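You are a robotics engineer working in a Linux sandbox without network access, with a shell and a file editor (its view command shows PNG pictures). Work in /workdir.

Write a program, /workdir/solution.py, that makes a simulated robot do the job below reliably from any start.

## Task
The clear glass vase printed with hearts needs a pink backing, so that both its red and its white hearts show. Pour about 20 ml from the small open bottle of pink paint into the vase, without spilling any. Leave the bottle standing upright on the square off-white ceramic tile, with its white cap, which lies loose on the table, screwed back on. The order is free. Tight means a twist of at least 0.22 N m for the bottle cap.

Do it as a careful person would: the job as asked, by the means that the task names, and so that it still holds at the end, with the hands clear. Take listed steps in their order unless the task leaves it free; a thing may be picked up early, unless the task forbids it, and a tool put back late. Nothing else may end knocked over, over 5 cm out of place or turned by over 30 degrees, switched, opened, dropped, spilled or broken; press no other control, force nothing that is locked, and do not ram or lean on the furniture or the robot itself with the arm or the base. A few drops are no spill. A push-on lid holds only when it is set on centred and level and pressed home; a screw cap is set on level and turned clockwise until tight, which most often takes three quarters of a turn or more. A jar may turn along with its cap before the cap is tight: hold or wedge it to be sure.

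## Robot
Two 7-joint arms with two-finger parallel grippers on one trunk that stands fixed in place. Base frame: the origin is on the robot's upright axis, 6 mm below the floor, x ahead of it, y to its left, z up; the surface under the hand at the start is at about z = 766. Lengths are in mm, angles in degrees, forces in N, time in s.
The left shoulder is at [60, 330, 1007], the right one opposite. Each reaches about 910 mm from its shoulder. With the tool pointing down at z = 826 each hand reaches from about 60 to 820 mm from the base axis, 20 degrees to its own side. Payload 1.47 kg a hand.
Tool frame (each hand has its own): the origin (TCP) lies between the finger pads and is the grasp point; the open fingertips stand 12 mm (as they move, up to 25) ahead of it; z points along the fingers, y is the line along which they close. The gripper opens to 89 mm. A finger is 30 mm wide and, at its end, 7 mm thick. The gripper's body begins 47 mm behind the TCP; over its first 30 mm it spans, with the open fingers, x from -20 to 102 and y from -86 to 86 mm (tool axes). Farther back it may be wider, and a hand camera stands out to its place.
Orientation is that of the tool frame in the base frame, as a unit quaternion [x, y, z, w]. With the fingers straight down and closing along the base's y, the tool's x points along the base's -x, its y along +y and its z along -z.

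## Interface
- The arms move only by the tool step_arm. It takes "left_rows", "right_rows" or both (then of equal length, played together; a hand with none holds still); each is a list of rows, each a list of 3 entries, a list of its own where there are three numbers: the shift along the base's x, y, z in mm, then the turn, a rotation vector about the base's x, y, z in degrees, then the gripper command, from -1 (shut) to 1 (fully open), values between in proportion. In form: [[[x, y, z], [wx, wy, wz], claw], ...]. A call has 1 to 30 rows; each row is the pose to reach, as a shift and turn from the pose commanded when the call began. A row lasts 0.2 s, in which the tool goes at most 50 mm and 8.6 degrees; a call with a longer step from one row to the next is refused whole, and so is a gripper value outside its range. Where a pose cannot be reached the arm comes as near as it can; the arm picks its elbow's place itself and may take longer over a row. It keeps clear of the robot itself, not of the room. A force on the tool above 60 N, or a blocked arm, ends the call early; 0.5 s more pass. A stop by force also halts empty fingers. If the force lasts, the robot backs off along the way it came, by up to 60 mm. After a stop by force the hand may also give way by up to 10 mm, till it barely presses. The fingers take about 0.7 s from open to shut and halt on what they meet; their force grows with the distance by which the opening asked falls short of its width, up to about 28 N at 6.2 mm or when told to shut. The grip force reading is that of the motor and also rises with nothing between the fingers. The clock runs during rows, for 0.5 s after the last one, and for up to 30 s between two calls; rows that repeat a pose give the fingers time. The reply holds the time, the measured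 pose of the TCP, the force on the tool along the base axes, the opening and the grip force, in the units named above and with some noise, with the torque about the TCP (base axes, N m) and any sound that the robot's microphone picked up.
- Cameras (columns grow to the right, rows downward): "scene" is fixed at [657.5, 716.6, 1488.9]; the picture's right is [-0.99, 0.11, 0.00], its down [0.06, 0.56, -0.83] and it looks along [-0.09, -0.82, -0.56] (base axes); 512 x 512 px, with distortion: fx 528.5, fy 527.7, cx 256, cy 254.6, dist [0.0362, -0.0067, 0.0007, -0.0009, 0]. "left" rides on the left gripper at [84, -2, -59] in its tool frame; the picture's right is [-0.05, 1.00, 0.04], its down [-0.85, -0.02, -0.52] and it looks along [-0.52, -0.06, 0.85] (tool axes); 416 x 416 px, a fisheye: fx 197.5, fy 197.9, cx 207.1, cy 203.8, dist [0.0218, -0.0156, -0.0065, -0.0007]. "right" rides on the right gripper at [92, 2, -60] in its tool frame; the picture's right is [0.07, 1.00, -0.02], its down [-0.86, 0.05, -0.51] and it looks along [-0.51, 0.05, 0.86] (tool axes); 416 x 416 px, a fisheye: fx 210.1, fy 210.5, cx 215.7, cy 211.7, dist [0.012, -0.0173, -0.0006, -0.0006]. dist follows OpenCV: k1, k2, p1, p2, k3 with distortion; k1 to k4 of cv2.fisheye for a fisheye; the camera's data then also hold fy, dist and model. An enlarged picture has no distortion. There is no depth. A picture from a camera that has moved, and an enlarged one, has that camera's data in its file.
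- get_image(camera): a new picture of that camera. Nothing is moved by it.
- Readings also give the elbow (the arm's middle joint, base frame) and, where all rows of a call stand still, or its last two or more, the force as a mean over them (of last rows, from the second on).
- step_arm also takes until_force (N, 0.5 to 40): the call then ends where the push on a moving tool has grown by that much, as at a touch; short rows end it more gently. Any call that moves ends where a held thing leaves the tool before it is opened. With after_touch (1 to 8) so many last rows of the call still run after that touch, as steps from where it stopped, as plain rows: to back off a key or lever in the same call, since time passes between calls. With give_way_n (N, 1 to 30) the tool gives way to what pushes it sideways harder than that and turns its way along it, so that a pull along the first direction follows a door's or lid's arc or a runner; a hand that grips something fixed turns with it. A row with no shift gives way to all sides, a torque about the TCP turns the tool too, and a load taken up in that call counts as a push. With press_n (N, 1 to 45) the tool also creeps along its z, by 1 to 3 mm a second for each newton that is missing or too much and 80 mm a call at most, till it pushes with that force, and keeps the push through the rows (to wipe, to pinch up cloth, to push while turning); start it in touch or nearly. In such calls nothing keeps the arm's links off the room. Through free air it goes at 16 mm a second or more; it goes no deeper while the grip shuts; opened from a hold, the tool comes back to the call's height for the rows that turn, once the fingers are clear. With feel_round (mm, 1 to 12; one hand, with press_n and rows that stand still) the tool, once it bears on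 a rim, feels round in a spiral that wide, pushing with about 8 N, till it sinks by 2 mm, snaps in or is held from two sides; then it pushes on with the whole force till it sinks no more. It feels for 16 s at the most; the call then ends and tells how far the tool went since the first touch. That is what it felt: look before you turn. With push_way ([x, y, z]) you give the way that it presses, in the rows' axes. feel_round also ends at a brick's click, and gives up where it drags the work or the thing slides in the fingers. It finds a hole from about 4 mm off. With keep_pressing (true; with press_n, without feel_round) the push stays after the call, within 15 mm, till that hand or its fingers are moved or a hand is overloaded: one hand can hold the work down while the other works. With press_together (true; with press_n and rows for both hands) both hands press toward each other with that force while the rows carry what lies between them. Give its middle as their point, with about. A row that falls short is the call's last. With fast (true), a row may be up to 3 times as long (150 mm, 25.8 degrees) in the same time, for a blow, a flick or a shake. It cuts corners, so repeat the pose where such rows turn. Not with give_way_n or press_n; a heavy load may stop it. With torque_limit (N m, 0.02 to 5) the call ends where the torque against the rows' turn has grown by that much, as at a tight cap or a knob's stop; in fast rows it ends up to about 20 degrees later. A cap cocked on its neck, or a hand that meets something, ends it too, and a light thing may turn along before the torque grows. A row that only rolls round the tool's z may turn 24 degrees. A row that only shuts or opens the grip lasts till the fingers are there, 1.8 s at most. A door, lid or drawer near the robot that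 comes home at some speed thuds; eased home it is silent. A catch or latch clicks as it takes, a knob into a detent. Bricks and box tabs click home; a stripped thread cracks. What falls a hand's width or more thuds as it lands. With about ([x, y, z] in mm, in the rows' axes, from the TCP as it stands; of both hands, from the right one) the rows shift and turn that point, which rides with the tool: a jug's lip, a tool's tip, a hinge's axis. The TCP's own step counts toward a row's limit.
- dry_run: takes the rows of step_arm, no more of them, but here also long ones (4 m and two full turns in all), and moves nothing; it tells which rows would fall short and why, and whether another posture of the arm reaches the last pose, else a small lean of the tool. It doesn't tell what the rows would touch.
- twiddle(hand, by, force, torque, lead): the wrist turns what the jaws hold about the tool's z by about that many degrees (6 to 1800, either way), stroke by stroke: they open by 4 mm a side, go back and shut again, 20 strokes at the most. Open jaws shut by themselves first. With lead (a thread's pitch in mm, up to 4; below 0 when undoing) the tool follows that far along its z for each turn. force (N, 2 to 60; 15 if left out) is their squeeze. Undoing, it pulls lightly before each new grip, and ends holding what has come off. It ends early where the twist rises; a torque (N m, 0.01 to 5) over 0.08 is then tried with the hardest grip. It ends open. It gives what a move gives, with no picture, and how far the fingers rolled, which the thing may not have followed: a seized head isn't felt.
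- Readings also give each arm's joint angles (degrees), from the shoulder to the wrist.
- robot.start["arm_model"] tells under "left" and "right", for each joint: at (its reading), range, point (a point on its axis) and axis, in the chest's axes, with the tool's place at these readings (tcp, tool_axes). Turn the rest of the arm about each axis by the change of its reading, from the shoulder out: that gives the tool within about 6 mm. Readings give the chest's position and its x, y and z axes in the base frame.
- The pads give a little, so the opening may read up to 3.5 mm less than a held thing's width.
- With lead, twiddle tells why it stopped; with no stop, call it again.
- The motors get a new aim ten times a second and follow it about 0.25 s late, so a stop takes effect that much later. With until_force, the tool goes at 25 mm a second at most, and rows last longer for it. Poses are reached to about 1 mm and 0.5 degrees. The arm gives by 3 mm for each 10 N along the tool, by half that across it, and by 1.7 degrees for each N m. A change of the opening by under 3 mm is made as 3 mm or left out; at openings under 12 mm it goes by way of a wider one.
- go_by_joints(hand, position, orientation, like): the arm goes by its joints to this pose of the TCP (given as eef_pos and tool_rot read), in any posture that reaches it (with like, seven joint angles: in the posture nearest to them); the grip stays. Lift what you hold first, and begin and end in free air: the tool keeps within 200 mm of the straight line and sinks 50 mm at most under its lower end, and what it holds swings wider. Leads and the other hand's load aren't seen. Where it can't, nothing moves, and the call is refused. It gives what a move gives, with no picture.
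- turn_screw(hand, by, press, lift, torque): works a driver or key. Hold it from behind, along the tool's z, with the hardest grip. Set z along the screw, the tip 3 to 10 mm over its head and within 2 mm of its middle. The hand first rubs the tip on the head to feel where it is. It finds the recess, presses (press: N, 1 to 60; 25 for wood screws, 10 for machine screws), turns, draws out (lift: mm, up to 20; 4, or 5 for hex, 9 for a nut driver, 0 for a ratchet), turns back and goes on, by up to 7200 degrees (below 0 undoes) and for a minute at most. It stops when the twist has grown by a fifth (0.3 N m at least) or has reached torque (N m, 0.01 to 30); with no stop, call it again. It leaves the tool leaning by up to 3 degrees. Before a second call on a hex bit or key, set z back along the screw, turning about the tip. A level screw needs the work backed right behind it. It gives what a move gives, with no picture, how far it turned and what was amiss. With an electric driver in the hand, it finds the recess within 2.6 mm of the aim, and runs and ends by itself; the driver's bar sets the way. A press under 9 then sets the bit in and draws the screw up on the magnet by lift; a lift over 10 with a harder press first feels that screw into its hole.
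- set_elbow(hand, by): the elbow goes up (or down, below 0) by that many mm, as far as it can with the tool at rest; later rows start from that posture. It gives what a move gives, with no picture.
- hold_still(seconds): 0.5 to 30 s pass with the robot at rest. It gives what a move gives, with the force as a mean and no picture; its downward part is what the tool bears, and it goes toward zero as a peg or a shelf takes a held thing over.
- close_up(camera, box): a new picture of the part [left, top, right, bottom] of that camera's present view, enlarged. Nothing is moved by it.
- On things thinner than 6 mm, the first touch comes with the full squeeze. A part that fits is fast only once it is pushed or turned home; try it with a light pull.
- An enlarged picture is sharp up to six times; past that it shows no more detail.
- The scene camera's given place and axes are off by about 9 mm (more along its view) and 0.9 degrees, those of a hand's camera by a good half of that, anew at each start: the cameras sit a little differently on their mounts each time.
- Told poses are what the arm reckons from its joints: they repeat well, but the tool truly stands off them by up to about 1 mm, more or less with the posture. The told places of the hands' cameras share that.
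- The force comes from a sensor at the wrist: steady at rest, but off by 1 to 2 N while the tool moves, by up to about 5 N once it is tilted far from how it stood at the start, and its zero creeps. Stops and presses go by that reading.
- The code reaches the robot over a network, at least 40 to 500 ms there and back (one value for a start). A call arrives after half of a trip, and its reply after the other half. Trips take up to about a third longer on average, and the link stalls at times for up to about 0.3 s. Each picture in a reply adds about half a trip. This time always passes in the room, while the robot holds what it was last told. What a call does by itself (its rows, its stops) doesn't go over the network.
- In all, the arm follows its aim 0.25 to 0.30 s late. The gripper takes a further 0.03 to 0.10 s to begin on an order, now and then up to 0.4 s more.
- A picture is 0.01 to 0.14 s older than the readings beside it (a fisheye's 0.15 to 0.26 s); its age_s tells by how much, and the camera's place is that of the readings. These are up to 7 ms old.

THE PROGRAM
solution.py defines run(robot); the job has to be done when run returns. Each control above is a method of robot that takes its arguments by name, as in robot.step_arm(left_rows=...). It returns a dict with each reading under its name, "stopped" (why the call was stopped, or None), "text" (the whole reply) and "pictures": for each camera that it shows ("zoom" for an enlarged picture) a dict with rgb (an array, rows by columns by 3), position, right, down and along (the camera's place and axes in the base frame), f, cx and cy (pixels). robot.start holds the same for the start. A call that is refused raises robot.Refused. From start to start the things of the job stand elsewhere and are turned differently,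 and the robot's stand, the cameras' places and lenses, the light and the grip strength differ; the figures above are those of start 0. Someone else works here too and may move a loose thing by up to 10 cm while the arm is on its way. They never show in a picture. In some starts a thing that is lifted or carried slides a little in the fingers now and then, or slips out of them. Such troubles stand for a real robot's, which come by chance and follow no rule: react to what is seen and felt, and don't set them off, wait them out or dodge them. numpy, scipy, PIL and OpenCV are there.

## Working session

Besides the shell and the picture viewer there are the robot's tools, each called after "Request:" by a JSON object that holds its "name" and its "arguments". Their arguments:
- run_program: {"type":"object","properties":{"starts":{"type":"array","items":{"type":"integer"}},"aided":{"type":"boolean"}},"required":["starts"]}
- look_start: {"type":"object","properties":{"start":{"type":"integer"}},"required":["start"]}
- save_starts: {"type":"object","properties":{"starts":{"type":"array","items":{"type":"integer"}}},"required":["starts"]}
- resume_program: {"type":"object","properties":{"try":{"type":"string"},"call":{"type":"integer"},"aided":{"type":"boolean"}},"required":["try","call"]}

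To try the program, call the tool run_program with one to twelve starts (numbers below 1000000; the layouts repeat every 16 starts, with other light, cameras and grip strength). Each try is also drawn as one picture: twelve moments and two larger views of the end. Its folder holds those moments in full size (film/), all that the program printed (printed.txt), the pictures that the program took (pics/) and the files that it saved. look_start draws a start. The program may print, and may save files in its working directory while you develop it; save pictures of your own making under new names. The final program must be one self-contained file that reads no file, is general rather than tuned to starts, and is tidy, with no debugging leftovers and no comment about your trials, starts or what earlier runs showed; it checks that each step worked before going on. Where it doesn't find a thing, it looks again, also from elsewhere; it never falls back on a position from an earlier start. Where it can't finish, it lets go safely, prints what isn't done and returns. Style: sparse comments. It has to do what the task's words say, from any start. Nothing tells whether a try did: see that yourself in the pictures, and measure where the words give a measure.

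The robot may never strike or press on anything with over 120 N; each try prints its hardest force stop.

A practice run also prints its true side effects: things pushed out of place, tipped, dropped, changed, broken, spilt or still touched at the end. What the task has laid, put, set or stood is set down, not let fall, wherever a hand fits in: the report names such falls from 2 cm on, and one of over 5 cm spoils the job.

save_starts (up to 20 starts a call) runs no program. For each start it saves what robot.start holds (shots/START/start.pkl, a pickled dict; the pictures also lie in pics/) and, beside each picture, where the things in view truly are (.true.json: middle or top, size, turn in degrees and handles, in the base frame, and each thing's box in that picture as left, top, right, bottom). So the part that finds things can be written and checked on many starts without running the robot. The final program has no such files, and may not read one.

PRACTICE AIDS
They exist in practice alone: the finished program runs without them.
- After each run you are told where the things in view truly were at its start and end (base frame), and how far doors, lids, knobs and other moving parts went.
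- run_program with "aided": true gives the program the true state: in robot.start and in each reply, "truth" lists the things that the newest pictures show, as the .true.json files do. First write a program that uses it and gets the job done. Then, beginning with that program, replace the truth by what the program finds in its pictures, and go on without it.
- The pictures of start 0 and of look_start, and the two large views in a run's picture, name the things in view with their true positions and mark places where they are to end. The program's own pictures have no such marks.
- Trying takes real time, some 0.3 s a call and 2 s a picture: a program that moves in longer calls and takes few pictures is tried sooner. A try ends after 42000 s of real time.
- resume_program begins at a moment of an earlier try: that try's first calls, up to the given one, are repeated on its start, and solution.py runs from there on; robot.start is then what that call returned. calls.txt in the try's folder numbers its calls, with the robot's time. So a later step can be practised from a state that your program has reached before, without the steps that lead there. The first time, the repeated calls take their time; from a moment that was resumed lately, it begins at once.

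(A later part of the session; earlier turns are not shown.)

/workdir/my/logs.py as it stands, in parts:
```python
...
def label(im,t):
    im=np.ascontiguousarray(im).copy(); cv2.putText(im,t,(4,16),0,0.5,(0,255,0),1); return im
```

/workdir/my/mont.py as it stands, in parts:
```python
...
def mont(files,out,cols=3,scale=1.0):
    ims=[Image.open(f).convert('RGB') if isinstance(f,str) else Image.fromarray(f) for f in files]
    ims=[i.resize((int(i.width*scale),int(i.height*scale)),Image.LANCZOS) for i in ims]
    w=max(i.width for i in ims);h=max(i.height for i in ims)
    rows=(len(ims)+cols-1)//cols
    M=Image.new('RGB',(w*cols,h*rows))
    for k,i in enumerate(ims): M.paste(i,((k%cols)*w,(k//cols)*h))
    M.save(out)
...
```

Request:
{"name": "run_program", "arguments": {"starts": [208,209,210,211,212,213,214,215,216,217,218,219]}}

```text
start 208: the program ran to its end; ended at 304 s after 193 calls; force stops 0; side effects: none; picture: runs/030_start208/film.png
truly, at the start (base frame, mm): paint bottle middle [648.0, -239.0, 807.0], turned 173.0 degrees; heart print vase middle [894.0, -250.0, 839.0], turned 59.0 degrees; ceramic tile middle [570.0, 128.0, 769.0], turned 149.0 degrees; string art plaque middle [602.0, -389.0, 922.0], turned 171.0 degrees; butterfly box lid middle [626.0, -420.0, 851.0], turned to -0.0 degrees (shut 0.0, open 115.0); butterfly box flap middle [629.0, -346.0, 822.0], turned to -0.0 degrees (shut 0.0, open 95.0); bottle cap middle [494.0, -164.0, 778.0], turned -151.0 degrees; butterfly box middle [626.0, -418.0, 808.0], turned 178.0 degrees
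truly, at the end (base frame, mm): paint bottle middle [572.0, 125.0, 813.0], turned -158.0 degrees; heart print vase middle [894.0, -250.0, 839.0], turned 59.0 degrees; ceramic tile middle [570.0, 128.0, 769.0], turned 149.0 degrees; bottle cap middle [572.0, 125.0, 855.0], turned 123.0 degrees; white paper sheet middle [696.0, 402.0, 766.0], its own corners [[553.0, 506.0, 766.0], [559.0, 290.0, 766.0], [838.0, 297.0, 766.0], [832.0, 513.0, 766.0]], 100% lying open; sponge middle [635.0, 578.0, 782.0]; white paper strip middle [404.0, 524.0, 766.0], its own corners [[355.0, 667.0, 766.0], [328.0, 394.0, 766.0], [453.0, 382.0, 766.0], [479.0, 655.0, 766.0]], 100% lying open; teaspoon middle [646.0, 260.0, 773.0], turned -11.0 degrees; gem bowl middle [789.0, 166.0, 805.0], turned -107.0 degrees; flat back gem middle [819.0, 566.0, 772.0], turned 136.0 degrees; flat back gem middle [838.0, 547.0, 772.0], turned -49.0 degrees; plywood gift tag middle [619.0, 729.0, 767.0], turned -92.0 degrees; flat back gem middle [827.0, 590.0, 772.0], turned 99.0 degrees; gem tray middle [845.0, 573.0, 772.0], turned -92.0 degrees; flat back gem middle [846.0, 579.0, 772.0], turned 173.0 degrees; LED tea light middle [897.0, 98.0, 783.0], turned -60.0 degrees
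truly, parts that move: butterfly box lid turns from 0 (shut) to 115 (open) degrees: -0 at the start, -0 to -0 on the way, -0 at the end; butterfly box flap turns from 0 (shut) to 95 (open) degrees: -0 at the start, -0 to -0 on the way, -0 at the end; bead case lid turns from 0 (shut) to 130 (open) degrees: -0 at the start, -0 to -0 on the way, -0 at the end; rose print box flap turns from 0 (shut) to 95 (open) degrees: 0 at the start, 0 to 0 on the way, 0 at the end; rose print box lid turns from 0 (shut) to 115 (open) degrees: -0 at the start, -0 to -0 on the way, -0 at the end
Done.

start 209: the program ran to its end; ended at 642 s after 505 calls; force stops 0; side effects: none; picture: runs/030_start209/film.png
truly, at the start (base frame, mm): paint bottle middle [720.0, -83.0, 797.0], turned 165.0 degrees; heart print vase middle [816.0, -154.0, 829.0], turned 35.0 degrees; ceramic tile middle [542.0, -43.0, 759.0], turned 108.0 degrees; bottle cap middle [443.0, -193.0, 768.0], turned -114.0 degrees; string art plaque middle [589.0, -412.0, 919.0], turned 171.0 degrees
truly, at the end (base frame, mm): paint bottle middle [773.0, -87.0, 797.0], turned 156.0 degrees; heart print vase middle [731.0, -179.0, 829.0], turned 35.0 degrees; ceramic tile middle [542.0, -43.0, 759.0], turned 108.0 degrees; gem bowl middle [757.0, 138.0, 795.0], turned -136.0 degrees; LED tea light middle [885.0, 86.0, 773.0], turned -69.0 degrees; white paper sheet middle [658.0, 377.0, 756.0], its own corners [[517.0, 483.0, 756.0], [519.0, 267.0, 756.0], [798.0, 270.0, 756.0], [796.0, 486.0, 756.0]], 100% lying open; nozzle cap middle [941.0, -342.0, 866.0], turned -159.0 degrees; teaspoon middle [637.0, 237.0, 763.0], turned 0.0 degrees; paint brush middle [646.0, -337.0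, 760.0], turned -11.0 degrees; butterfly box flap middle [616.0, -369.0, 812.0], turned to -0.0 degrees (shut 0.0, open 95.0); glue bottle middle [941.0, -342.0, 807.0], turned -159.0 degrees; string art plaque middle [589.0, -412.0, 919.0], turned 171.0 degrees; LED tea light middle [878.0, 178.0, 773.0], turned -76.0 degrees; jar lid middle [988.0, 153.0, 823.0], turned -152.0 degrees; rose print box flap middle [906.0, -393.0, 829.0], turned to 0.0 degrees (shut 0.0, open 95.0); love sign middle [1061.0, -139.0, 762.0], turned -92.0 degrees
truly, parts that move: butterfly box flap turns from 0 (shut) to 95 (open) degrees: -0 at the start, -0 to -0 on the way, -0 at the end; butterfly box lid turns from 0 (shut) to 115 (open) degrees: -0 at the start, -0 to -0 on the way, -0 at the end; rose print box flap turns from 0 (shut) to 95 (open) degrees: 0 at the start, 0 to 0 on the way, 0 at the end; bead case lid turns from 0 (shut) to 130 (open) degrees: -0 at the start, -0 to -0 on the way, -0 at the end
Trouble: the paint bottle slid in the fingers.
Trouble: the paint bottle slid in the fingers.
Trouble: the paint bottle slid in the fingers.
Trouble: the paint bottle slid in the fingers.
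Trouble: the right arm stopped short: out of reach.
Trouble: the right arm stopped short: out of reach.
Trouble: the right arm stopped short: out of reach.
Trouble: a move of the right arm was refused: it found no way there; nothing moved.
Trouble: a move of the right arm was refused: it found no way there; nothing moved.
Trouble: a move of the right arm was refused: it found no way there; nothing moved.
Trouble: a move of the right arm was refused: it found no way there; nothing moved.
Trouble: a move of the right arm was refused: it found no way there; nothing moved.
Trouble: a move of the right arm was refused: it found no way there; nothing moved.
Trouble: a move of the right arm was refused: it found no way there; nothing moved.
Trouble: a move of the right arm was refused: it found no way there; nothing moved.
Trouble: a move of the right arm was refused: it found no way there; nothing moved.
Trouble: a move of the right arm was refused: it found no way there; nothing moved.
Trouble: a move of the right arm was refused: it found no way there; nothing moved.
Trouble: a move of the right arm was refused: it found no way there; nothing moved.
Trouble: a move of the right arm was refused: it found no way there; nothing moved.
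Trouble: a move of the right arm was refused: it found no way there; nothing moved.
Not done: the paint is not poured in full; the cap is not screwed on; the bottle does not stand on the tile.

start 210: the program ran to its end; ended at 374 s after 195 calls; force stops 0; side effects: none; picture: runs/030_start210/film.png
truly, at the start (base frame, mm): paint bottle middle [522.0, -279.0, 811.0], turned -117.0 degrees; heart print vase middle [909.0, -197.0, 843.0], turned -108.0 degrees; ceramic tile middle [659.0, -108.0, 773.0], turned -27.0 degrees; string art plaque middle [599.0, -427.0, 932.0], turned 168.0 degrees; butterfly box lid middle [621.0, -460.0, 855.0], turned to -0.0 degrees (shut 0.0, open 115.0); butterfly box flap middle [627.0, -386.0, 826.0], turned to -0.0 degrees (shut 0.0, open 95.0); bead case lid middle [767.0, -534.0, 932.0], turned to -0.0 degrees (shut 0.0, open 130.0); round bead case middle [769.0, -509.0, 912.0], turned -95.0 degrees; butterfly box middle [622.0, -458.0, 812.0], turned 175.0 degrees
truly, at the end (base frame, mm): paint bottle middle [660.0, -108.0, 817.0], turned -106.0 degrees; heart print vase middle [909.0, -197.0, 843.0], turned -108.0 degrees; ceramic tile middle [660.0, -107.0, 773.0], turned -27.0 degrees; bottle cap middle [660.0, -108.0, 859.0], turned 109.0 degrees; teaspoon middle [652.0, 218.0, 777.0], turned 2.0 degrees; gem bowl middle [771.0, 102.0, 809.0], turned -133.0 degrees; butterfly box flap middle [627.0, -386.0, 826.0], turned to -0.0 degrees (shut 0.0, open 95.0); string art plaque middle [599.0, -427.0, 932.0], turned 168.0 degrees; paint brush middle [653.0, -348.0, 774.0], turned -1.0 degrees; white paper sheet middle [698.0, 358.0, 770.0], its own corners [[561.0, 470.0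, 770.0], [555.0, 254.0, 770.0], [834.0, 246.0, 770.0], [840.0, 462.0, 770.0]], 100% lying open; LED tea light middle [890.0, 66.0, 787.0], turned -116.0 degrees; butterfly box lid middle [621.0, -460.0, 855.0], turned to -0.0 degrees (shut 0.0, open 115.0); butterfly box middle [622.0, -458.0, 812.0], turned 175.0 degrees; nozzle cap middle [962.0, -369.0, 879.0], turned -154.0 degrees; round bead case middle [769.0, -509.0, 912.0], turned -95.0 degrees; paint dish middle [900.0, 234.0, 783.0], turned -36.0 degrees
truly, parts that move: butterfly box lid turns from 0 (shut) to 115 (open) degrees: -0 at the start, -0 to -0 on the way, -0 at the end; butterfly box flap turns from 0 (shut) to 95 (open) degrees: -0 at the start, -0 to -0 on the way, -0 at the end; bead case lid turns from 0 (shut) to 130 (open) degrees: -0 at the start, -0 to -0 on the way, -0 at the end; rose print box flap turns from 0 (shut) to 95 (open) degrees: 0 at the start, 0 to 0 on the way, 0 at the end; rose print box lid turns from 0 (shut) to 115 (open) degrees: -0 at the start, -0 to -0 on the way, -0 at the end
Done.

start 211: the program ran to its end; ended at 330 s after 203 calls; force stops 0; side effects: none; picture: runs/030_start211/film.png
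truly, at the start (base frame, mm): paint bottle middle [625.0, -165.0, 797.0], turned 160.0 degrees; heart print vase middle [805.0, -98.0, 829.0], turned 82.0 degrees; ceramic tile middle [598.0, 48.0, 759.0], turned 115.0 degrees; bottle cap middle [484.0, -169.0, 768.0], turned -88.0 degrees; string art plaque middle [629.0, -394.0, 916.0], turned 175.0 degrees
truly, at the end (base frame, mm): paint bottle middle [603.0, 45.0, 803.0], turned -174.0 degrees; heart print vase middle [805.0, -98.0, 829.0], turned 82.0 degrees; ceramic tile middle [598.0, 48.0, 759.0], turned 115.0 degrees; bottle cap middle [603.0, 45.0, 845.0], turned -169.0 degrees; teaspoon middle [665.0, 262.0, 763.0], turned 1.0 degrees; white paper sheet middle [682.0, 401.0, 756.0], its own corners [[538.0, 503.0, 756.0], [547.0, 287.0, 756.0], [826.0, 299.0, 756.0], [816.0, 515.0, 756.0]], 100% lying open; gem bowl middle [753.0, 147.0, 795.0], turned -140.0 degrees; sponge middle [570.0, 603.0, 772.0]; white paper strip middle [388.0, 519.0, 756.0], its own corners [[336.0, 661.0, 756.0], [315.0, 387.0, 756.0], [439.0, 377.0, 756.0], [461.0, 651.0, 756.0]], 100% lying open; paint dish middle [896.0, 312.0, 769.0], turned -31.0 degrees; LED tea light middle [902.0, 112.0, 773.0], turned -121.0 degrees; flat back gem middle [802.0, 567.0, 763.0], turned 137.0 degrees; flat back gem middle [821.0, 549.0, 763.0], turned -48.0 degrees; flat back gem middle [809.0, 592.0, 763.0], turned 100.0 degrees; gem tray middle [828.0, 575.0, 763.0], turned -91.0 degrees; flat back gem middle [849.0, 558.0, 763.0], turned -11.0 degrees
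truly, parts that move: butterfly box flap turns from 0 (shut) to 95 (open) degrees: -0 at the start, -0 to -0 on the way, -0 at the end; butterfly box lid turns from 0 (shut) to 115 (open) degrees: -0 at the start, -0 to -0 on the way, -0 at the end; bead case lid turns from 0 (shut) to 130 (open) degrees: -0 at the start, -0 to -0 on the way, -0 at the end; rose print box flap turns from 0 (shut) to 95 (open) degrees: 0 at the start, 0 to 0 on the way, 0 at the end
Done.

start 212: the program ran to its end; ended at 358 s after 192 calls; force stops 0; side effects: none; picture: runs/030_start212/film.png
truly, at the start (base frame, mm): paint bottle middle [794.0, -160.0, 795.0], turned -93.0 degrees; heart print vase middle [903.0, -166.0, 826.0], turned 160.0 degrees; ceramic tile middle [549.0, 164.0, 757.0], turned 7.0 degrees; bottle cap middle [487.0, -102.0, 766.0], turned -56.0 degrees; string art plaque middle [663.0, -343.0, 915.0], turned 177.0 degrees
truly, at the end (base frame, mm): paint bottle middle [545.0, 168.0, 801.0], turned -61.0 degrees; heart print vase middle [903.0, -166.0, 826.0], turned 160.0 degrees; ceramic tile middle [549.0, 164.0, 757.0], turned 7.0 degrees; bottle cap middle [545.0, 168.0, 843.0], turned -139.0 degrees; sponge middle [593.0, 641.0, 770.0]; white paper strip middle [366.0, 572.0, 754.0], its own corners [[307.0, 711.0, 754.0], [299.0, 436.0, 754.0], [424.0, 432.0, 754.0], [432.0, 707.0, 754.0]], 100% lying open; white paper sheet middle [665.0, 468.0, 754.0], its own corners [[516.0, 563.0, 754.0], [536.0, 348.0, 754.0], [814.0, 373.0, 754.0], [794.0, 588.0, 754.0]], 100% lying open; gem bowl middle [753.0, 217.0, 793.0], turned -58.0 degrees; teaspoon middle [643.0, 326.0, 761.0], turned 1.0 degrees; plywood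 gift tag middle [567.0, 790.0, 755.0], turned -88.0 degrees; flat back gem middle [777.0, 640.0, 760.0], turned 140.0 degrees; flat back gem middle [797.0, 622.0, 760.0], turned -45.0 degrees; flat back gem middle [783.0, 665.0, 760.0], turned 103.0 degrees; gem tray middle [803.0, 649.0, 760.0], turned -88.0 degrees; flat back gem middle [804.0, 655.0, 760.0], turned 177.0 degrees; plywood gift tag middle [677.0, 804.0, 755.0], turned -82.0 degrees
truly, parts that move: butterfly box flap turns from 0 (shut) to 95 (open) degrees: -0 at the start, -0 to -0 on the way, -0 at the end; butterfly box lid turns from 0 (shut) to 115 (open) degrees: -0 at the start, -0 to -0 on the way, -0 at the end; bead case lid turns from 0 (shut) to 130 (open) degrees: -0 at the start, -0 to -0 on the way, -0 at the end; rose print box flap turns from 0 (shut) to 95 (open) degrees: 0 at the start, 0 to 0 on the way, 0 at the end; rose print box lid turns from 0 (shut) to 115 (open) degrees: -0 at the start, -0 to -0 on the way, -0 at the end
Done.

start 213: the program ran to its end; ended at 402 s after 201 calls; force stops 0; side effects: none; picture: runs/030_start213/film.png
truly, at the start (base frame, mm): paint bottle middle [611.0, -249.0, 801.0], turned 19.0 degrees; heart print vase middle [897.0, -347.0, 833.0], turned -12.0 degrees; ceramic tile middle [659.0, -114.0, 763.0], turned 3.0 degrees; string art plaque middle [605.0, -506.0, 923.0], turned 166.0 degrees; easel strut middle [595.0, -546.0, 897.0], turned to 45.2 degrees (shut 0.0, open 45.0); butterfly box lid middle [626.0, -539.0, 846.0], turned to -0.0 degrees (shut 0.0, open 115.0); butterfly box flap middle [635.0, -466.0, 816.0], turned to -0.0 degrees (shut 0.0, open 95.0); butterfly box middle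 [626.0, -538.0, 802.0], turned 173.0 degrees; bead case lid middle [769.0, -617.0, 918.0], turned to -0.0 degrees (shut 0.0, open 130.0); round bead case middle [772.0, -594.0, 900.0], turned -97.0 degrees; bottle cap middle [475.0, -257.0, 772.0], turned -74.0 degrees; paint brush middle [673.0, -424.0, 764.0], turned -2.0 degrees
truly, at the end (base frame, mm): paint bottle middle [663.0, -118.0, 807.0], turned 43.0 degrees; heart print vase middle [897.0, -347.0, 833.0], turned -12.0 degrees; ceramic tile middle [659.0, -114.0, 763.0], turned 3.0 degrees; bottle cap middle [663.0, -118.0, 849.0], turned -163.0 degrees; teaspoon middle [703.0, 113.0, 767.0], turned 13.0 degrees; gem bowl middle [823.0, 33.0, 799.0], turned -142.0 degrees; white paper sheet middle [734.0, 275.0, 760.0], its own corners [[602.0, 392.0, 760.0], [588.0, 176.0, 760.0], [866.0, 158.0, 760.0], [881.0, 373.0, 760.0]], 100% lying open; white paper strip middle [455.0, 424.0, 760.0], its own corners [[420.0, 571.0, 760.0], [368.0, 301.0, 760.0], [491.0, 277.0, 760.0], [542.0, 547.0, 760.0]], 100% lying open; paint brush middle [673.0, -424.0, 764.0], turned -2.0 degrees; butterfly box flap middle [635.0, -466.0, 816.0], turned to -0.0 degrees (shut 0.0, open 95.0); string art plaque middle [605.0, -506.0, 923.0], turned 166.0 degrees; LED tea light middle [971.0, 18.0, 777.0], turned -110.0 degrees; sponge middle [691.0, 456.0, 776.0]; LED tea light middle [990.0, 77.0, 777.0], turned -117.0 degrees
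truly, parts that move: easel strut turns from 0 (shut) to 45 (open) degrees: 45.2 at the start, 45.2 to 45.2 on the way, 45.2 at the end; butterfly box lid turns from 0 (shut) to 115 (open) degrees: -0 at the start, -0 to -0 on the way, -0 at the end; butterfly box flap turns from 0 (shut) to 95 (open) degrees: -0 at the start, -0 to -0 on the way, -0 at the end; bead case lid turns from 0 (shut) to 130 (open) degrees: -0 at the start, -0 to -0 on the way, -0 at the end; rose print box flap turns from 0 (shut) to 95 (open) degrees: 0 at the start, 0 to 0 on the way, 0 at the end; rose print box lid turns from 0 (shut) to 115 (open) degrees: -0 at the start, -0 to -0 on the way, -0 at the end
Done.

start 214: the program ran to its end; ended at 320 s after 205 calls; force stops 0; side effects: none; picture: runs/030_start214/film.png
truly, at the start (base frame, mm): paint bottle middle [665.0, -43.0, 809.0], turned -142.0 degrees; heart print vase middle [812.0, 54.0, 840.0], turned -101.0 degrees; ceramic tile middle [536.0, -11.0, 770.0], turned 176.0 degrees; bottle cap middle [500.0, -146.0, 779.0], turned -109.0 degrees; string art plaque middle [655.0, -358.0, 930.0], turned 158.0 degrees
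truly, at the end (base frame, mm): paint bottle middle [540.0, -15.0, 815.0], turned -135.0 degrees; heart print vase middle [812.0, 54.0, 840.0], turned -101.0 degrees; ceramic tile middle [536.0, -11.0, 770.0], turned 176.0 degrees; bottle cap middle [540.0, -15.0, 857.0], turned 160.0 degrees; teaspoon middle [644.0, 288.0, 774.0], turned 0.0 degrees; white paper sheet middle [665.0, 423.0, 768.0], its own corners [[516.0, 517.0, 768.0], [537.0, 302.0, 768.0], [815.0, 329.0, 768.0], [794.0, 544.0, 768.0]], 100% lying open; gem bowl middle [798.0, 221.0, 807.0], turned -71.0 degrees; string art plaque middle [655.0, -358.0, 930.0], turned 158.0 degrees; white paper strip middle [366.0, 525.0, 768.0], its own corners [[307.0, 664.0, 768.0], [300.0, 389.0, 768.0], [425.0, 386.0, 768.0], [432.0, 661.0, 768.0]], 100% lying open; butterfly box flap middle [691.0, -323.0, 823.0], turned to -0.0 degrees (shut 0.0, open 95.0); paint brush middle [715.0, -289.0, 771.0], turned -6.0 degrees; paint dish middle [898.0, 334.0, 781.0], turned -94.0 degrees; sponge middle [611.0, 616.0, 784.0]; LED tea light middle [900.0, 157.0, 785.0], turned -86.0 degrees; LED tea light middle [920.0, 230.0, 785.0], turned -112.0 degrees; butterfly box lid middle [672.0, -395.0, 853.0], turned to -0.0 degrees (shut 0.0, open 115.0)
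truly, parts that move: butterfly box flap turns from 0 (shut) to 95 (open) degrees: -0 at the start, -0 to -0 on the way, -0 at the end; butterfly box lid turns from 0 (shut) to 115 (open) degrees: -0 at the start, -0 to -0 on the way, -0 at the end; bead case lid turns from 0 (shut) to 130 (open) degrees: -0 at the start, -0 to -0 on the way, -0 at the end
Done.

start 215: the program ran to its end; ended at 325 s after 193 calls; force stops 0; side effects: none; picture: runs/030_start215/film.png
truly, at the start (base frame, mm): paint bottle middle [575.0, -222.0, 796.0], turned 20.0 degrees; heart print vase middle [681.0, -49.0, 827.0], turned 14.0 degrees; ceramic tile middle [512.0, 51.0, 758.0], turned 9.0 degrees; string art plaque middle [605.0, -394.0, 912.0], turned -177.0 degrees; easel strut middle [607.0, -432.0, 888.0], turned to 45.2 degrees (shut 0.0, open 45.0); butterfly box lid middle [635.0, -419.0, 840.0], turned to -0.0 degrees (shut 0.0, open 115.0); butterfly box flap middle [622.0, -346.0, 811.0], turned to -0.0 degrees (shut 0.0, open 95.0); butterfly box middle [634.0, -418.0, 797.0], turned -170.0 degrees; bottle cap middle [459.0, -158.0, 767.0], turned -136.0 degrees; bead case lid middle [808.0, -472.0, 916.0], turned to -0.0 degrees (shut 0.0, open 130.0)
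truly, at the end (base frame, mm): paint bottle middle [515.0, 45.0, 802.0], turned 58.0 degrees; heart print vase middle [681.0, -49.0, 827.0], turned 14.0 degrees; ceramic tile middle [512.0, 51.0, 758.0], turned 9.0 degrees; bottle cap middle [515.0, 45.0, 844.0], turned 149.0 degrees; teaspoon middle [615.0, 268.0, 762.0], turned -7.0 degrees; white paper sheet middle [641.0, 406.0, 755.0], its own corners [[493.0, 502.0, 755.0], [511.0, 287.0, 755.0], [789.0, 310.0, 755.0], [771.0, 526.0, 755.0]], 100% lying open; gem bowl middle [741.0, 171.0, 794.0], turned -122.0 degrees; white paper strip middle [342.0, 512.0, 755.0], its own corners [[285.0, 652.0, 755.0], [274.0, 377.0, 755.0], [399.0, 372.0, 755.0], [410.0, 647.0, 755.0]], 100% lying open; sponge middle [575.0, 640.0, 771.0]; paint dish middle [861.0, 322.0, 768.0], turned -102.0 degrees; large wooden heart middle [859.0, 457.0, 758.0], turned -102.0 degrees; flat back gem middle [767.0, 617.0, 762.0], turned -62.0 degrees; flat back gem middle [753.0, 639.0, 762.0], turned 123.0 degrees; LED tea light middle [880.0, 173.0, 772.0], turned -71.0 degrees; flat back gem middle [796.0, 618.0, 762.0], turned -25.0 degrees; LED tea light middle [917.0, 258.0, 772.0], turned -103.0 degrees
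truly, parts that move: easel strut turns from 0 (shut) to 45 (open) degrees: 45.2 at the start, 45.2 to 45.2 on the way, 45.2 at the end; butterfly box lid turns from 0 (shut) to 115 (open) degrees: -0 at the start, -0 to -0 on the way, -0 at the end; butterfly box flap turns from 0 (shut) to 95 (open) degrees: -0 at the start, -0 to -0 on the way, -0 at the end; bead case lid turns from 0 (shut) to 130 (open) degrees: -0 at the start, -0 to -0 on the way, -0 at the end; rose print box flap turns from 0 (shut) to 95 (open) degrees: 0 at the start, 0 to 0 on the way, 0 at the end
Done.

start 216: the program ran to its end; ended at 454 s after 211 calls; force stops 0; side effects: none; picture: runs/030_start216/film.png
truly, at the start (base frame, mm): paint bottle middle [689.0, -251.0, 797.0], turned 70.0 degrees; heart print vase middle [851.0, -256.0, 829.0], turned -118.0 degrees; ceramic tile middle [608.0, -9.0, 759.0], turned -126.0 degrees
truly, at the end (base frame, mm): paint bottle middle [608.0, -7.0, 803.0], turned 90.0 degrees; heart print vase middle [851.0, -256.0, 829.0], turned -118.0 degrees; ceramic tile middle [608.0, -9.0, 759.0], turned -126.0 degrees; bottle cap middle [608.0, -7.0, 845.0], turned 176.0 degrees; white paper strip middle [469.0, 461.0, 756.0], its own corners [[431.0, 607.0, 756.0], [383.0, 337.0, 756.0], [506.0, 315.0, 756.0], [554.0, 586.0, 756.0]], 100% lying open; white paper sheet middle [750.0, 316.0, 756.0], its own corners [[616.0, 431.0, 756.0], [605.0, 215.0, 756.0], [883.0, 200.0, 756.0], [895.0, 416.0, 756.0]], 100% lying open; teaspoon middle [720.0, 178.0, 763.0], turned -4.0 degrees; sponge middle [704.0, 497.0, 772.0]; gem bowl middle [854.0, 83.0, 795.0], turned -54.0 degrees; LED tea light middle [963.0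, 13.0, 773.0], turned -95.0 degrees; flat back gem middle [886.0, 469.0, 763.0], turned 132.0 degrees
truly, parts that move: butterfly box flap turns from 0 (shut) to 95 (open) degrees: -0 at the start, -0 to -0 on the way, -0 at the end; bead case lid turns from 0 (shut) to 130 (open) degrees: -0 at the start, -0 to -0 on the way, -0 at the end; butterfly box lid turns from 0 (shut) to 115 (open) degrees: -0 at the start, -0 to -0 on the way, -0 at the end; rose print box flap turns from 0 (shut) to 95 (open) degrees: 0 at the start, 0 to 0 on the way, 0 at the end; rose print box lid turns from 0 (shut) to 115 (open) degrees: -0 at the start, -0 to -0 on the way, -0 at the end
Done.

start 217: the program ran to its end; ended at 325 s after 194 calls; force stops 0; side effects: none; picture: runs/030_start217/film.png
truly, at the start (base frame, mm): paint bottle middle [715.0, 37.0, 811.0], turned -62.0 degrees; heart print vase middle [902.0, -82.0, 842.0], turned 86.0 degrees; ceramic tile middle [523.0, 122.0, 773.0], turned -80.0 degrees
truly, at the end (base frame, mm): paint bottle middle [527.0, 124.0, 817.0], turned -51.0 degrees; heart print vase middle [902.0, -82.0, 842.0], turned 86.0 degrees; ceramic tile middle [523.0, 122.0, 773.0], turned -80.0 degrees; bottle cap middle [527.0, 124.0, 859.0], turned -134.0 degrees; teaspoon middle [578.0, 353.0, 777.0], turned 3.0 degrees; white paper sheet middle [621.0, 499.0, 770.0], its own corners [[465.0, 582.0, 770.0], [502.0, 369.0, 770.0], [777.0, 416.0, 770.0], [740.0, 629.0, 770.0]], 100% lying open; gem bowl middle [781.0, 265.0, 809.0], turned -77.0 degrees; sponge middle [536.0, 665.0, 786.0]; white paper strip middle [315.0, 578.0, 770.0], its own corners [[245.0, 712.0, 770.0], [259.0, 438.0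, 770.0], [384.0, 444.0, 770.0], [370.0, 719.0, 770.0]], 100% lying open; paint dish middle [855.0, 433.0, 783.0], turned -69.0 degrees; flat back gem middle [740.0, 663.0, 777.0], turned -40.0 degrees; LED tea light middle [874.0, 337.0, 787.0], turned -32.0 degrees; flat back gem middle [719.0, 679.0, 777.0], turned 145.0 degrees; large wooden heart middle [851.0, 536.0, 773.0], turned -25.0 degrees; flat back gem middle [723.0, 705.0, 777.0], turned 108.0 degrees; gem tray middle [744.0, 690.0, 776.0], turned -83.0 degrees
truly, parts that move: easel strut turns from 0 (shut) to 45 (open) degrees: 45.2 at the start, 45.2 to 45.2 on the way, 45.2 at the end; butterfly box flap turns from 0 (shut) to 95 (open) degrees: -0 at the start, -0 to -0 on the way, -0 at the end; butterfly box lid turns from 0 (shut) to 115 (open) degrees: -0 at the start, -0 to -0 on the way, -0 at the end; bead case lid turns from 0 (shut) to 130 (open) degrees: -0 at the start, -0 to -0 on the way, -0 at the end; rose print box flap turns from 0 (shut) to 95 (open) degrees: 0 at the start, 0 to 0 on the way, 0 at the end; rose print box lid turns from 0 (shut) to 115 (open) degrees: -0 at the start, -0 to -0 on the way, -0 at the end
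Done.

start 218: the program ran to its end; ended at 377 s after 241 calls; force stops 0; side effects: none; picture: runs/030_start218/film.png
truly, at the start (base frame, mm): paint bottle middle [767.0, -179.0, 804.0], turned 29.0 degrees; heart print vase middle [658.0, -31.0, 835.0], turned -115.0 degrees; ceramic tile middle [506.0, -10.0, 765.0], turned 92.0 degrees
truly, at the end (base frame, mm): paint bottle middle [504.0, -7.0, 810.0], turned 53.0 degrees; heart print vase middle [658.0, -31.0, 835.0], turned -115.0 degrees; ceramic tile middle [506.0, -10.0, 765.0], turned 92.0 degrees; bottle cap middle [504.0, -7.0, 851.0], turned -173.0 degrees; white paper sheet middle [651.0, 385.0, 762.0], its own corners [[506.0, 487.0, 762.0], [516.0, 271.0, 762.0], [795.0, 283.0, 762.0], [785.0, 499.0, 762.0]], 100% lying open; teaspoon middle [634.0, 245.0, 769.0], turned 2.0 degrees; sponge middle [535.0, 590.0, 778.0]; white paper strip middle [357.0, 503.0, 762.0], its own corners [[305.0, 645.0, 762.0], [284.0, 370.0, 762.0], [408.0, 361.0, 762.0], [430.0, 635.0, 762.0]], 100% lying open; gem bowl middle [735.0, 159.0, 801.0], turned -76.0 degrees; paint dish middle [863.0, 295.0, 776.0], turned -79.0 degrees; flat back gem middle [765.0, 604.0, 769.0], turned -94.0 degrees; large wooden heart middle [860.0, 413.0, 765.0], turned -33.0 degrees; flat back gem middle [791.0, 590.0, 769.0], turned -57.0 degrees; flat back gem middle [765.0, 630.0, 769.0], turned 91.0 degrees; plywood gift tag middle [568.0, 711.0, 764.0], turned -90.0 degrees; gem tray middle [789.0, 617.0, 769.0], turned -137.0 degrees
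truly, parts that move: butterfly box flap turns from 0 (shut) to 95 (open) degrees: -0 at the start, -0 to -0 on the way, -0 at the end; butterfly box lid turns from 0 (shut) to 115 (open) degrees: -0 at the start, -0 to -0 on the way, -0 at the end; bead case lid turns from 0 (shut) to 130 (open) degrees: -0 at the start, -0 to -0 on the way, -0 at the end; rose print box flap turns from 0 (shut) to 95 (open) degrees: 0 at the start, 0 to 0 on the way, 0 at the end; rose print box lid turns from 0 (shut) to 115 (open) degrees: -0 at the start, -0 to -0 on the way, -0 at the end
Trouble: the paint bottle slid in the fingers.
Done.

start 219: the program ran to its end; ended at 324 s after 203 calls; force stops 0; side effects: none; picture: runs/030_start219/film.png
truly, at the start (base frame, mm): paint bottle middle [678.0, -253.0, 807.0], turned 60.0 degrees; heart print vase middle [728.0, 27.0, 838.0], turned 60.0 degrees; ceramic tile middle [695.0, -119.0, 768.0], turned -87.0 degrees; string art plaque middle [632.0, -403.0, 921.0], turned -179.0 degrees; easel strut middle [633.0, -441.0, 898.0], turned to 45.2 degrees (shut 0.0, open 45.0); bottle cap middle [481.0, -172.0, 777.0], turned -47.0 degrees; butterfly box flap middle [651.0, -356.0, 821.0], turned to -0.0 degrees (shut 0.0, open 95.0); butterfly box lid middle [661.0, -429.0, 851.0], turned to -0.0 degrees (shut 0.0, open 115.0)
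truly, at the end (base frame, mm): paint bottle middle [693.0, -116.0, 813.0], turned 80.0 degrees; heart print vase middle [728.0, 27.0, 838.0], turned 60.0 degrees; ceramic tile middle [695.0, -119.0, 768.0], turned -87.0 degrees; bottle cap middle [693.0, -116.0, 854.0], turned -155.0 degrees; teaspoon middle [654.0, 238.0, 772.0], turned 24.0 degrees; gem bowl middle [774.0, 159.0, 804.0], turned -122.0 degrees; paint brush middle [707.0, -304.0, 769.0], turned 9.0 degrees; butterfly box flap middle [651.0, -356.0, 821.0], turned to -0.0 degrees (shut 0.0, open 95.0); string art plaque middle [632.0, -403.0, 921.0], turned -179.0 degrees; easel strut middle [633.0, -441.0, 898.0], turned to 45.2 degrees (shut 0.0, open 45.0); butterfly box lid middle [661.0, -429.0, 851.0], turned to -0.0 degrees (shut 0.0, open 115.0); round bead case middle [824.0, -457.0, 905.0], turned -90.0 degrees; white paper sheet middle [681.0, 401.0, 765.0], its own corners [[535.0, 501.0, 765.0], [547.0, 285.0, 765.0], [826.0, 300.0, 765.0], [814.0, 516.0, 765.0]], 100% lying open; nozzle cap middle [1002.0, -299.0, 875.0], turned -126.0 degrees; butterfly box middle [661.0, -428.0, 807.0], turned -172.0 degrees; bead case lid middle [824.0, -480.0, 923.0], turned to -0.0 degrees (shut 0.0, open 130.0)
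truly, parts that move: easel strut turns from 0 (shut) to 45 (open) degrees: 45.2 at the start, 45.2 to 45.2 on the way, 45.2 at the end; butterfly box flap turns from 0 (shut) to 95 (open) degrees: -0 at the start, -0 to -0 on the way, -0 at the end; butterfly box lid turns from 0 (shut) to 115 (open) degrees: -0 at the start, -0 to -0 on the way, -0 at the end; bead case lid turns from 0 (shut) to 130 (open) degrees: -0 at the start, -0 to -0 on the way, -0 at the end; rose print box flap turns from 0 (shut) to 95 (open) degrees: 0 at the start, 0 to 0 on the way, 0 at the end; rose print box lid turns from 0 (shut) to 115 (open) degrees: -0 at the start, -0 to -0 on the way, -0 at the end
Done.
```

View /workdir/runs/030_start209/film.png

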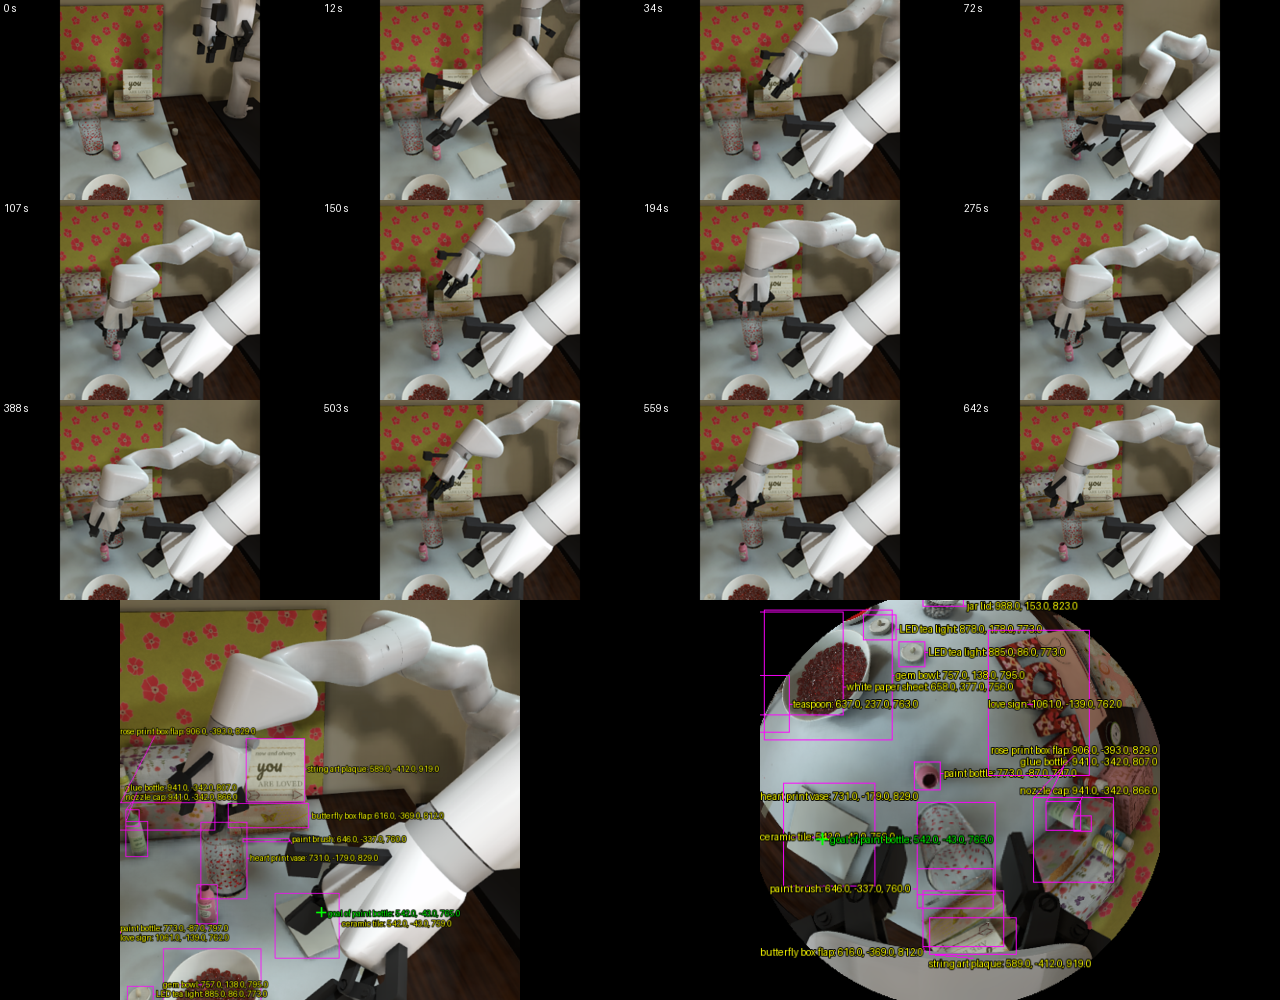

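```bash
cd /workdir && mkdir -p my/old/v6 && cp my/p?_*.py solution.py my/old/v6/ && ls runs/030_start209/pics | grep png | tr '\n' ' ' | cut -c1-2500; echo; awk '{printf "%s:%s ", $1, substr($4,1,4)}' runs/030_start209/calls.txt | cut -c1-3500; cat my/show.py
```

```text
000_left.png 000_right.png 000_scene.png 001_scene.png 002_scene.png 003_zoom.png 004_scene.png 005_zoom.png 006_scene.png 007_zoom.png 008_scene.png 009_zoom.png 014_left.png 015_zoom.png 016_zoom.png 021_right.png 022_zoom.png 024_zoom.png 030_zoom.png 036_zoom.png 040_zoom.png 041_zoom.png 046_zoom.png 050_zoom.png 054_zoom.png 058_zoom.png 059_zoom.png 073_zoom.png 074_zoom.png 075_zoom.png 081_zoom.png 084_zoom.png 085_zoom.png 091_zoom.png 095_zoom.png 098_zoom.png 103_zoom.png 104_zoom.png 119_zoom.png 124_zoom.png 128_zoom.png 129_zoom.png 133_zoom.png 137_zoom.png 141_zoom.png 144_zoom.png 145_zoom.png 159_zoom.png 165_zoom.png 168_zoom.png 169_zoom.png 173_zoom.png 177_zoom.png 180_zoom.png 184_zoom.png 185_zoom.png 197_zoom.png 203_zoom.png 206_zoom.png 207_zoom.png 211_zoom.png 215_zoom.png 218_zoom.png 221_zoom.png 222_zoom.png 234_zoom.png 240_zoom.png 243_zoom.png 244_zoom.png 248_zoom.png 252_zoom.png 255_zoom.png 258_zoom.png 259_zoom.png 272_zoom.png 278_zoom.png 281_zoom.png 282_zoom.png 283_zoom.png 284_zoom.png 288_zoom.png 292_zoom.png 295_zoom.png 298_zoom.png 299_zoom.png 312_zoom.png 315_zoom.png 316_zoom.png 330_zoom.png 333_zoom.png 334_zoom.png 348_zoom.png 351_zoom.png 352_zoom.png 365_zoom.png 368_zoom.png 369_zoom.png 383_zoom.png 386_zoom.png 387_zoom.png 400_zoom.png 404_zoom.png 405_zoom.png 418_zoom.png 421_zoom.png 422_zoom.png 436_zoom.png 439_zoom.png 440_zoom.png 453_zoom.png 456_zoom.png 457_zoom.png 471_zoom.png 474_zoom.png 475_zoom.png 488_zoom.png 491_zoom.png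 492_zoom.png 506_zoom.png 509_zoom.png 510_zoom.png 523_zoom.png 526_zoom.png 527_zoom.png 541_zoom.png 544_zoom.png 545_zoom.png 

1:get_ 2:get_ 3:clos 4:get_ 5:clos 6:get_ 7:clos 8:get_ 9:clos 10:step 11:go_b 12:hold 13:get_ 14:clos 15:clos 16:step 17:go_b 18:hold 19:get_ 20:clos 21:clos 22:go_b 23:hold 24:go_b 25:hold 26:clos 27:go_b 28:hold 29:go_b 30:hold 31:clos 32:go_b 33:hold 34:clos 35:clos 36:step 37:go_b 38:hold 39:clos 40:step 41:step 42:clos 43:step 44:step 45:clos 46:step 47:step 48:clos 49:clos 50:step 51:step 52:step 53:step 54:step 55:step 56:go_b 57:hold 58:go_b 59:hold 60:clos 61:clos 62:clos 63:go_b 64:hold 65:go_b 66:hold 67:clos 68:go_b 69:hold 70:clos 71:clos 72:step 73:go_b 74:hold 75:clos 76:step 77:step 78:clos 79:step 80:step 81:clos 82:step 83:step 84:clos 85:clos 86:step 87:step 88:step 89:step 90:step 91:step 92:step 93:go_b 94:hold 95:go_b 96:hold 97:clos 98:go_b 99:hold 100:go_b 101:hold 102:clos 103:go_b 104:hold 105:clos 106:clos 107:step 108:go_b 109:hold 110:clos 111:step 112:step 113:clos 114:step 115:step 116:clos 117:step 118:step 119:clos 120:clos 121:step 122:step 123:step 124:step 125:step 126:step 127:step 128:go_b 129:hold 130:go_b 131:hold 132:clos 133:go_b 134:hold 135:go_b 136:hold 137:clos 138:go_b 139:hold 140:clos 141:clos 142:step 143:go_b 144:hold 145:clos 146:step 147:step 148:clos 149:step 150:step 151:clos 152:step 153:step 154:clos 155:clos 156:step 157:step 158:step 159:step 160:step 161:step 162:go_b 163:hold 164:go_b 165:hold 166:clos 167:go_b 168:hold 169:go_b 170:hold 171:clos 172:go_b 173:hold 174:clos 175:clos 176:step 177:go_b 178:hold 179:clos 180:step 181:step 182:clos 183:step 184:step 185:clos 186:step 187:step 188:clos 189:clos 190:step 191:step 192:step 193:step 194:step 195:step 196:go_b 197:hold 198:go_b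 199:hold 200:clos 201:go_b 202:hold 203:go_b 204:hold 205:clos 206:go_b 207:hold 208:clos 209:clos 210:step 211:go_b 212:hold 213:clos 214:step 215:step 216:clos 217:step 218:step 219:clos 220:step 221:step 222:clos 223:clos 224:step 225:step 226:step 227:step 228:step 229:step 230:step 231:go_b 232:hold 233:go_b 234:hold 235:clos 236:go_b 237:hold 238:go_b 239:hold 240:clos 241:go_b 242:hold 243:clos 244:clos 245:clos 246:clos 247:step 248:go_b 249:hold 250:clos 251:step 252:step 253:clos 254:step 255:step 256:clos 257:step 258:step 259:clos 260:clos 261:step 262:step 263:step 264:step 265:step 266:step 267:step 268:go_b 269:hold 270:go_b 271:hold 272:clos 273:go_b 274:hold 275:clos 276:clos 277:step 278:go_b 279:go_b 280:step 281:step 282:go_b 283:hold 284:go_b 285:hold 286:clos 287:go_b 288:hold 289:clos 290:clos 291:step 292:go_b 293:go_b 294:step 295:step 296:go_b 297:hold 298:go_b 299:hold 300:clos 301:go_b 302:hold 303:clos 304:clos 305:step 306:go_b 307:go_b 308:step 309:step 310:go_b 311:hold 312:go_b 313:hold 314:clos 315:go_b 316:hold 317:clos 318:clos 319:step 320:go_b 321:go_b 322:step 323:step 324:go_b 325:hold 326:go_b 327:hold 328:clos 329:go_b 330:hold 331:clos 332:clos 333:step 334:go_b 335:go_b 336:step 337:step 338:go_b 339:hold 340:go_b 341:hold 342:clos 343:go_b 344:hold 345:clos 346:clos 347:step 348:go_b 349:go_b 350:step 351:step 352:go_b 353:hold 354:go_b 355:hold 356:clos 357:go_b 358:hold 359:clos 360:clos 361:step 362:go_b 363:go_b 364:step 365:step 366:go_b 367:hold 368:go_b 369:hold 370:clos 371:go_b 372:hold 373:clos 374:clos 375:step 376:go_b 377:go_b 378:step 379:step 380:go_b 381:hold 382:go_b 383:hold 384:clos 385:go_b 386:hold 387:clos 388:clos 389:step 390:go_b 391:go_b 392:step 393:step 394:go_b 395:hold 396:go_b 397:hold 398:clos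 399:go_b 400:hold 401:clos
from vis import *
ims=[label(cv2.resize(draw(e['shape'],e['v'],e['pose']),(416,416)),'%s %d %.2f'%(e['run'][4:],e['n'],e['pose'].match)) for e in fits(sys.argv[1]) if eval(sys.argv[2],{**e,'e':e})]
print(len(ims)); mont(ims[:int(sys.argv[5]) if len(sys.argv)>5 else 20],'a.png',int(sys.argv[3]),float(sys.argv[4]))
```

```bash
cd /workdir/my && cat vis.py | head -40; cat ../runs/030_start209/pics/098_zoom.json | head -c 900; python - <<'E'
from vis import *
d='/workdir/runs/030_start209/pics/'
ns='054 058 059 098 103 104 141 144 145 180 184 185 218 221 222 295 298 299'.split()
ims=[label(cv2.resize(cv2.imread(d+n+'_zoom.png')[...,::-1].copy(),(416,416)),n) for n in ns]
mont(ims,'a.png',6,0.6)
E
```

```text
import sys,time; sys.path.insert(0,'/workdir/my')
from logs import *
import os,tr
for f in ('p1_geom.py','p2_vision.py'): exec(open('/workdir/my/'+f).read())
np.set_printoptions(precision=1,suppress=True,linewidth=170)
def draw(shape,view,pose,im=None,col=(0,255,0),g=0.7):
    if im is None: im=(255*(view.rgb/255.)**g).astype(np.uint8)
    for a,b in np.clip(view.outline(shape,pose)[0],-3000,3000):
        m=a+(b-a)*.3; n=a+(b-a)*.7
        cv2.line(im,tuple(int(v) for v in np.round(m*16)),tuple(int(v) for v in np.round(n*16)),col,1,cv2.LINE_AA,4)
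    return im
def tpose(t):
    return Pose(np.array(t['centre'][:2]+[t['centre'][2]-t['size'][2]/2]),turn(UP*t['yaw']) if t['size'][0]==150 else LEVEL)
MOUNTS=pickle.load(open('/workdir/my/mounts.pkl','rb'))
NAMES={'b':'paint bottle','k':'paint bottle','c':'bottle cap','v':'heart print vase','t':'ceramic tile'}
SH={'b':BOTTLE,'k':CAPPED,'c':CAP,'v':VASE,'t':TILE}
def view(n,e,log=None):
    C=Pose(); w=np.float32(0)
    if (n,e['cam']) in MOUNTS:
        x=MOUNTS[n,e['cam']]; H=Pose(*e['hands'][e['cam']][:2]); C=H@Pose(x[:3],turn(x[3:])).inverse@H.inverse
    if log:
        v=View([k for k in log if k['tag']=='survey' and k['cam']==e['cam']][0]['pic'],C,w); v.balance(); w=v.white
    return View(e['pic'],C,w)
def fits(pat):
    for f in sorted(glob.glob(f'/workdir/runs/{pat}/fits.pkl')):
        for e in pickle.load(open(f,'rb')):
            e['run']=f.split('/')[-2]; e['views']=[]
            for lens,p,R,w in e['pics']:
                v=View(lens,Pose(),w); v.pose=Pose(p,R); e['views'].append(v)
            e['v']=e['views'][0]; e['pose']=Pose(**e['pose']); e['shape']={s.name:s for s in(*SH.values(),FINGERS,*LYING.values())}.get(e['kind'],VASE)
            if 'guess' in e: e['guess']=Pose(**e['guess'])
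            yield e
{"position": [698.6, 13.3, 875.1], "right": [0.9816, 0.1161, 0.1517], "down": [-0.0055, -0.7763, 0.6303], "along": [0.1909, -0.6196, -0.7614], "f": 424.2, "cx": 218.0, "cy": 80.0, "age_s": 0.183}
```

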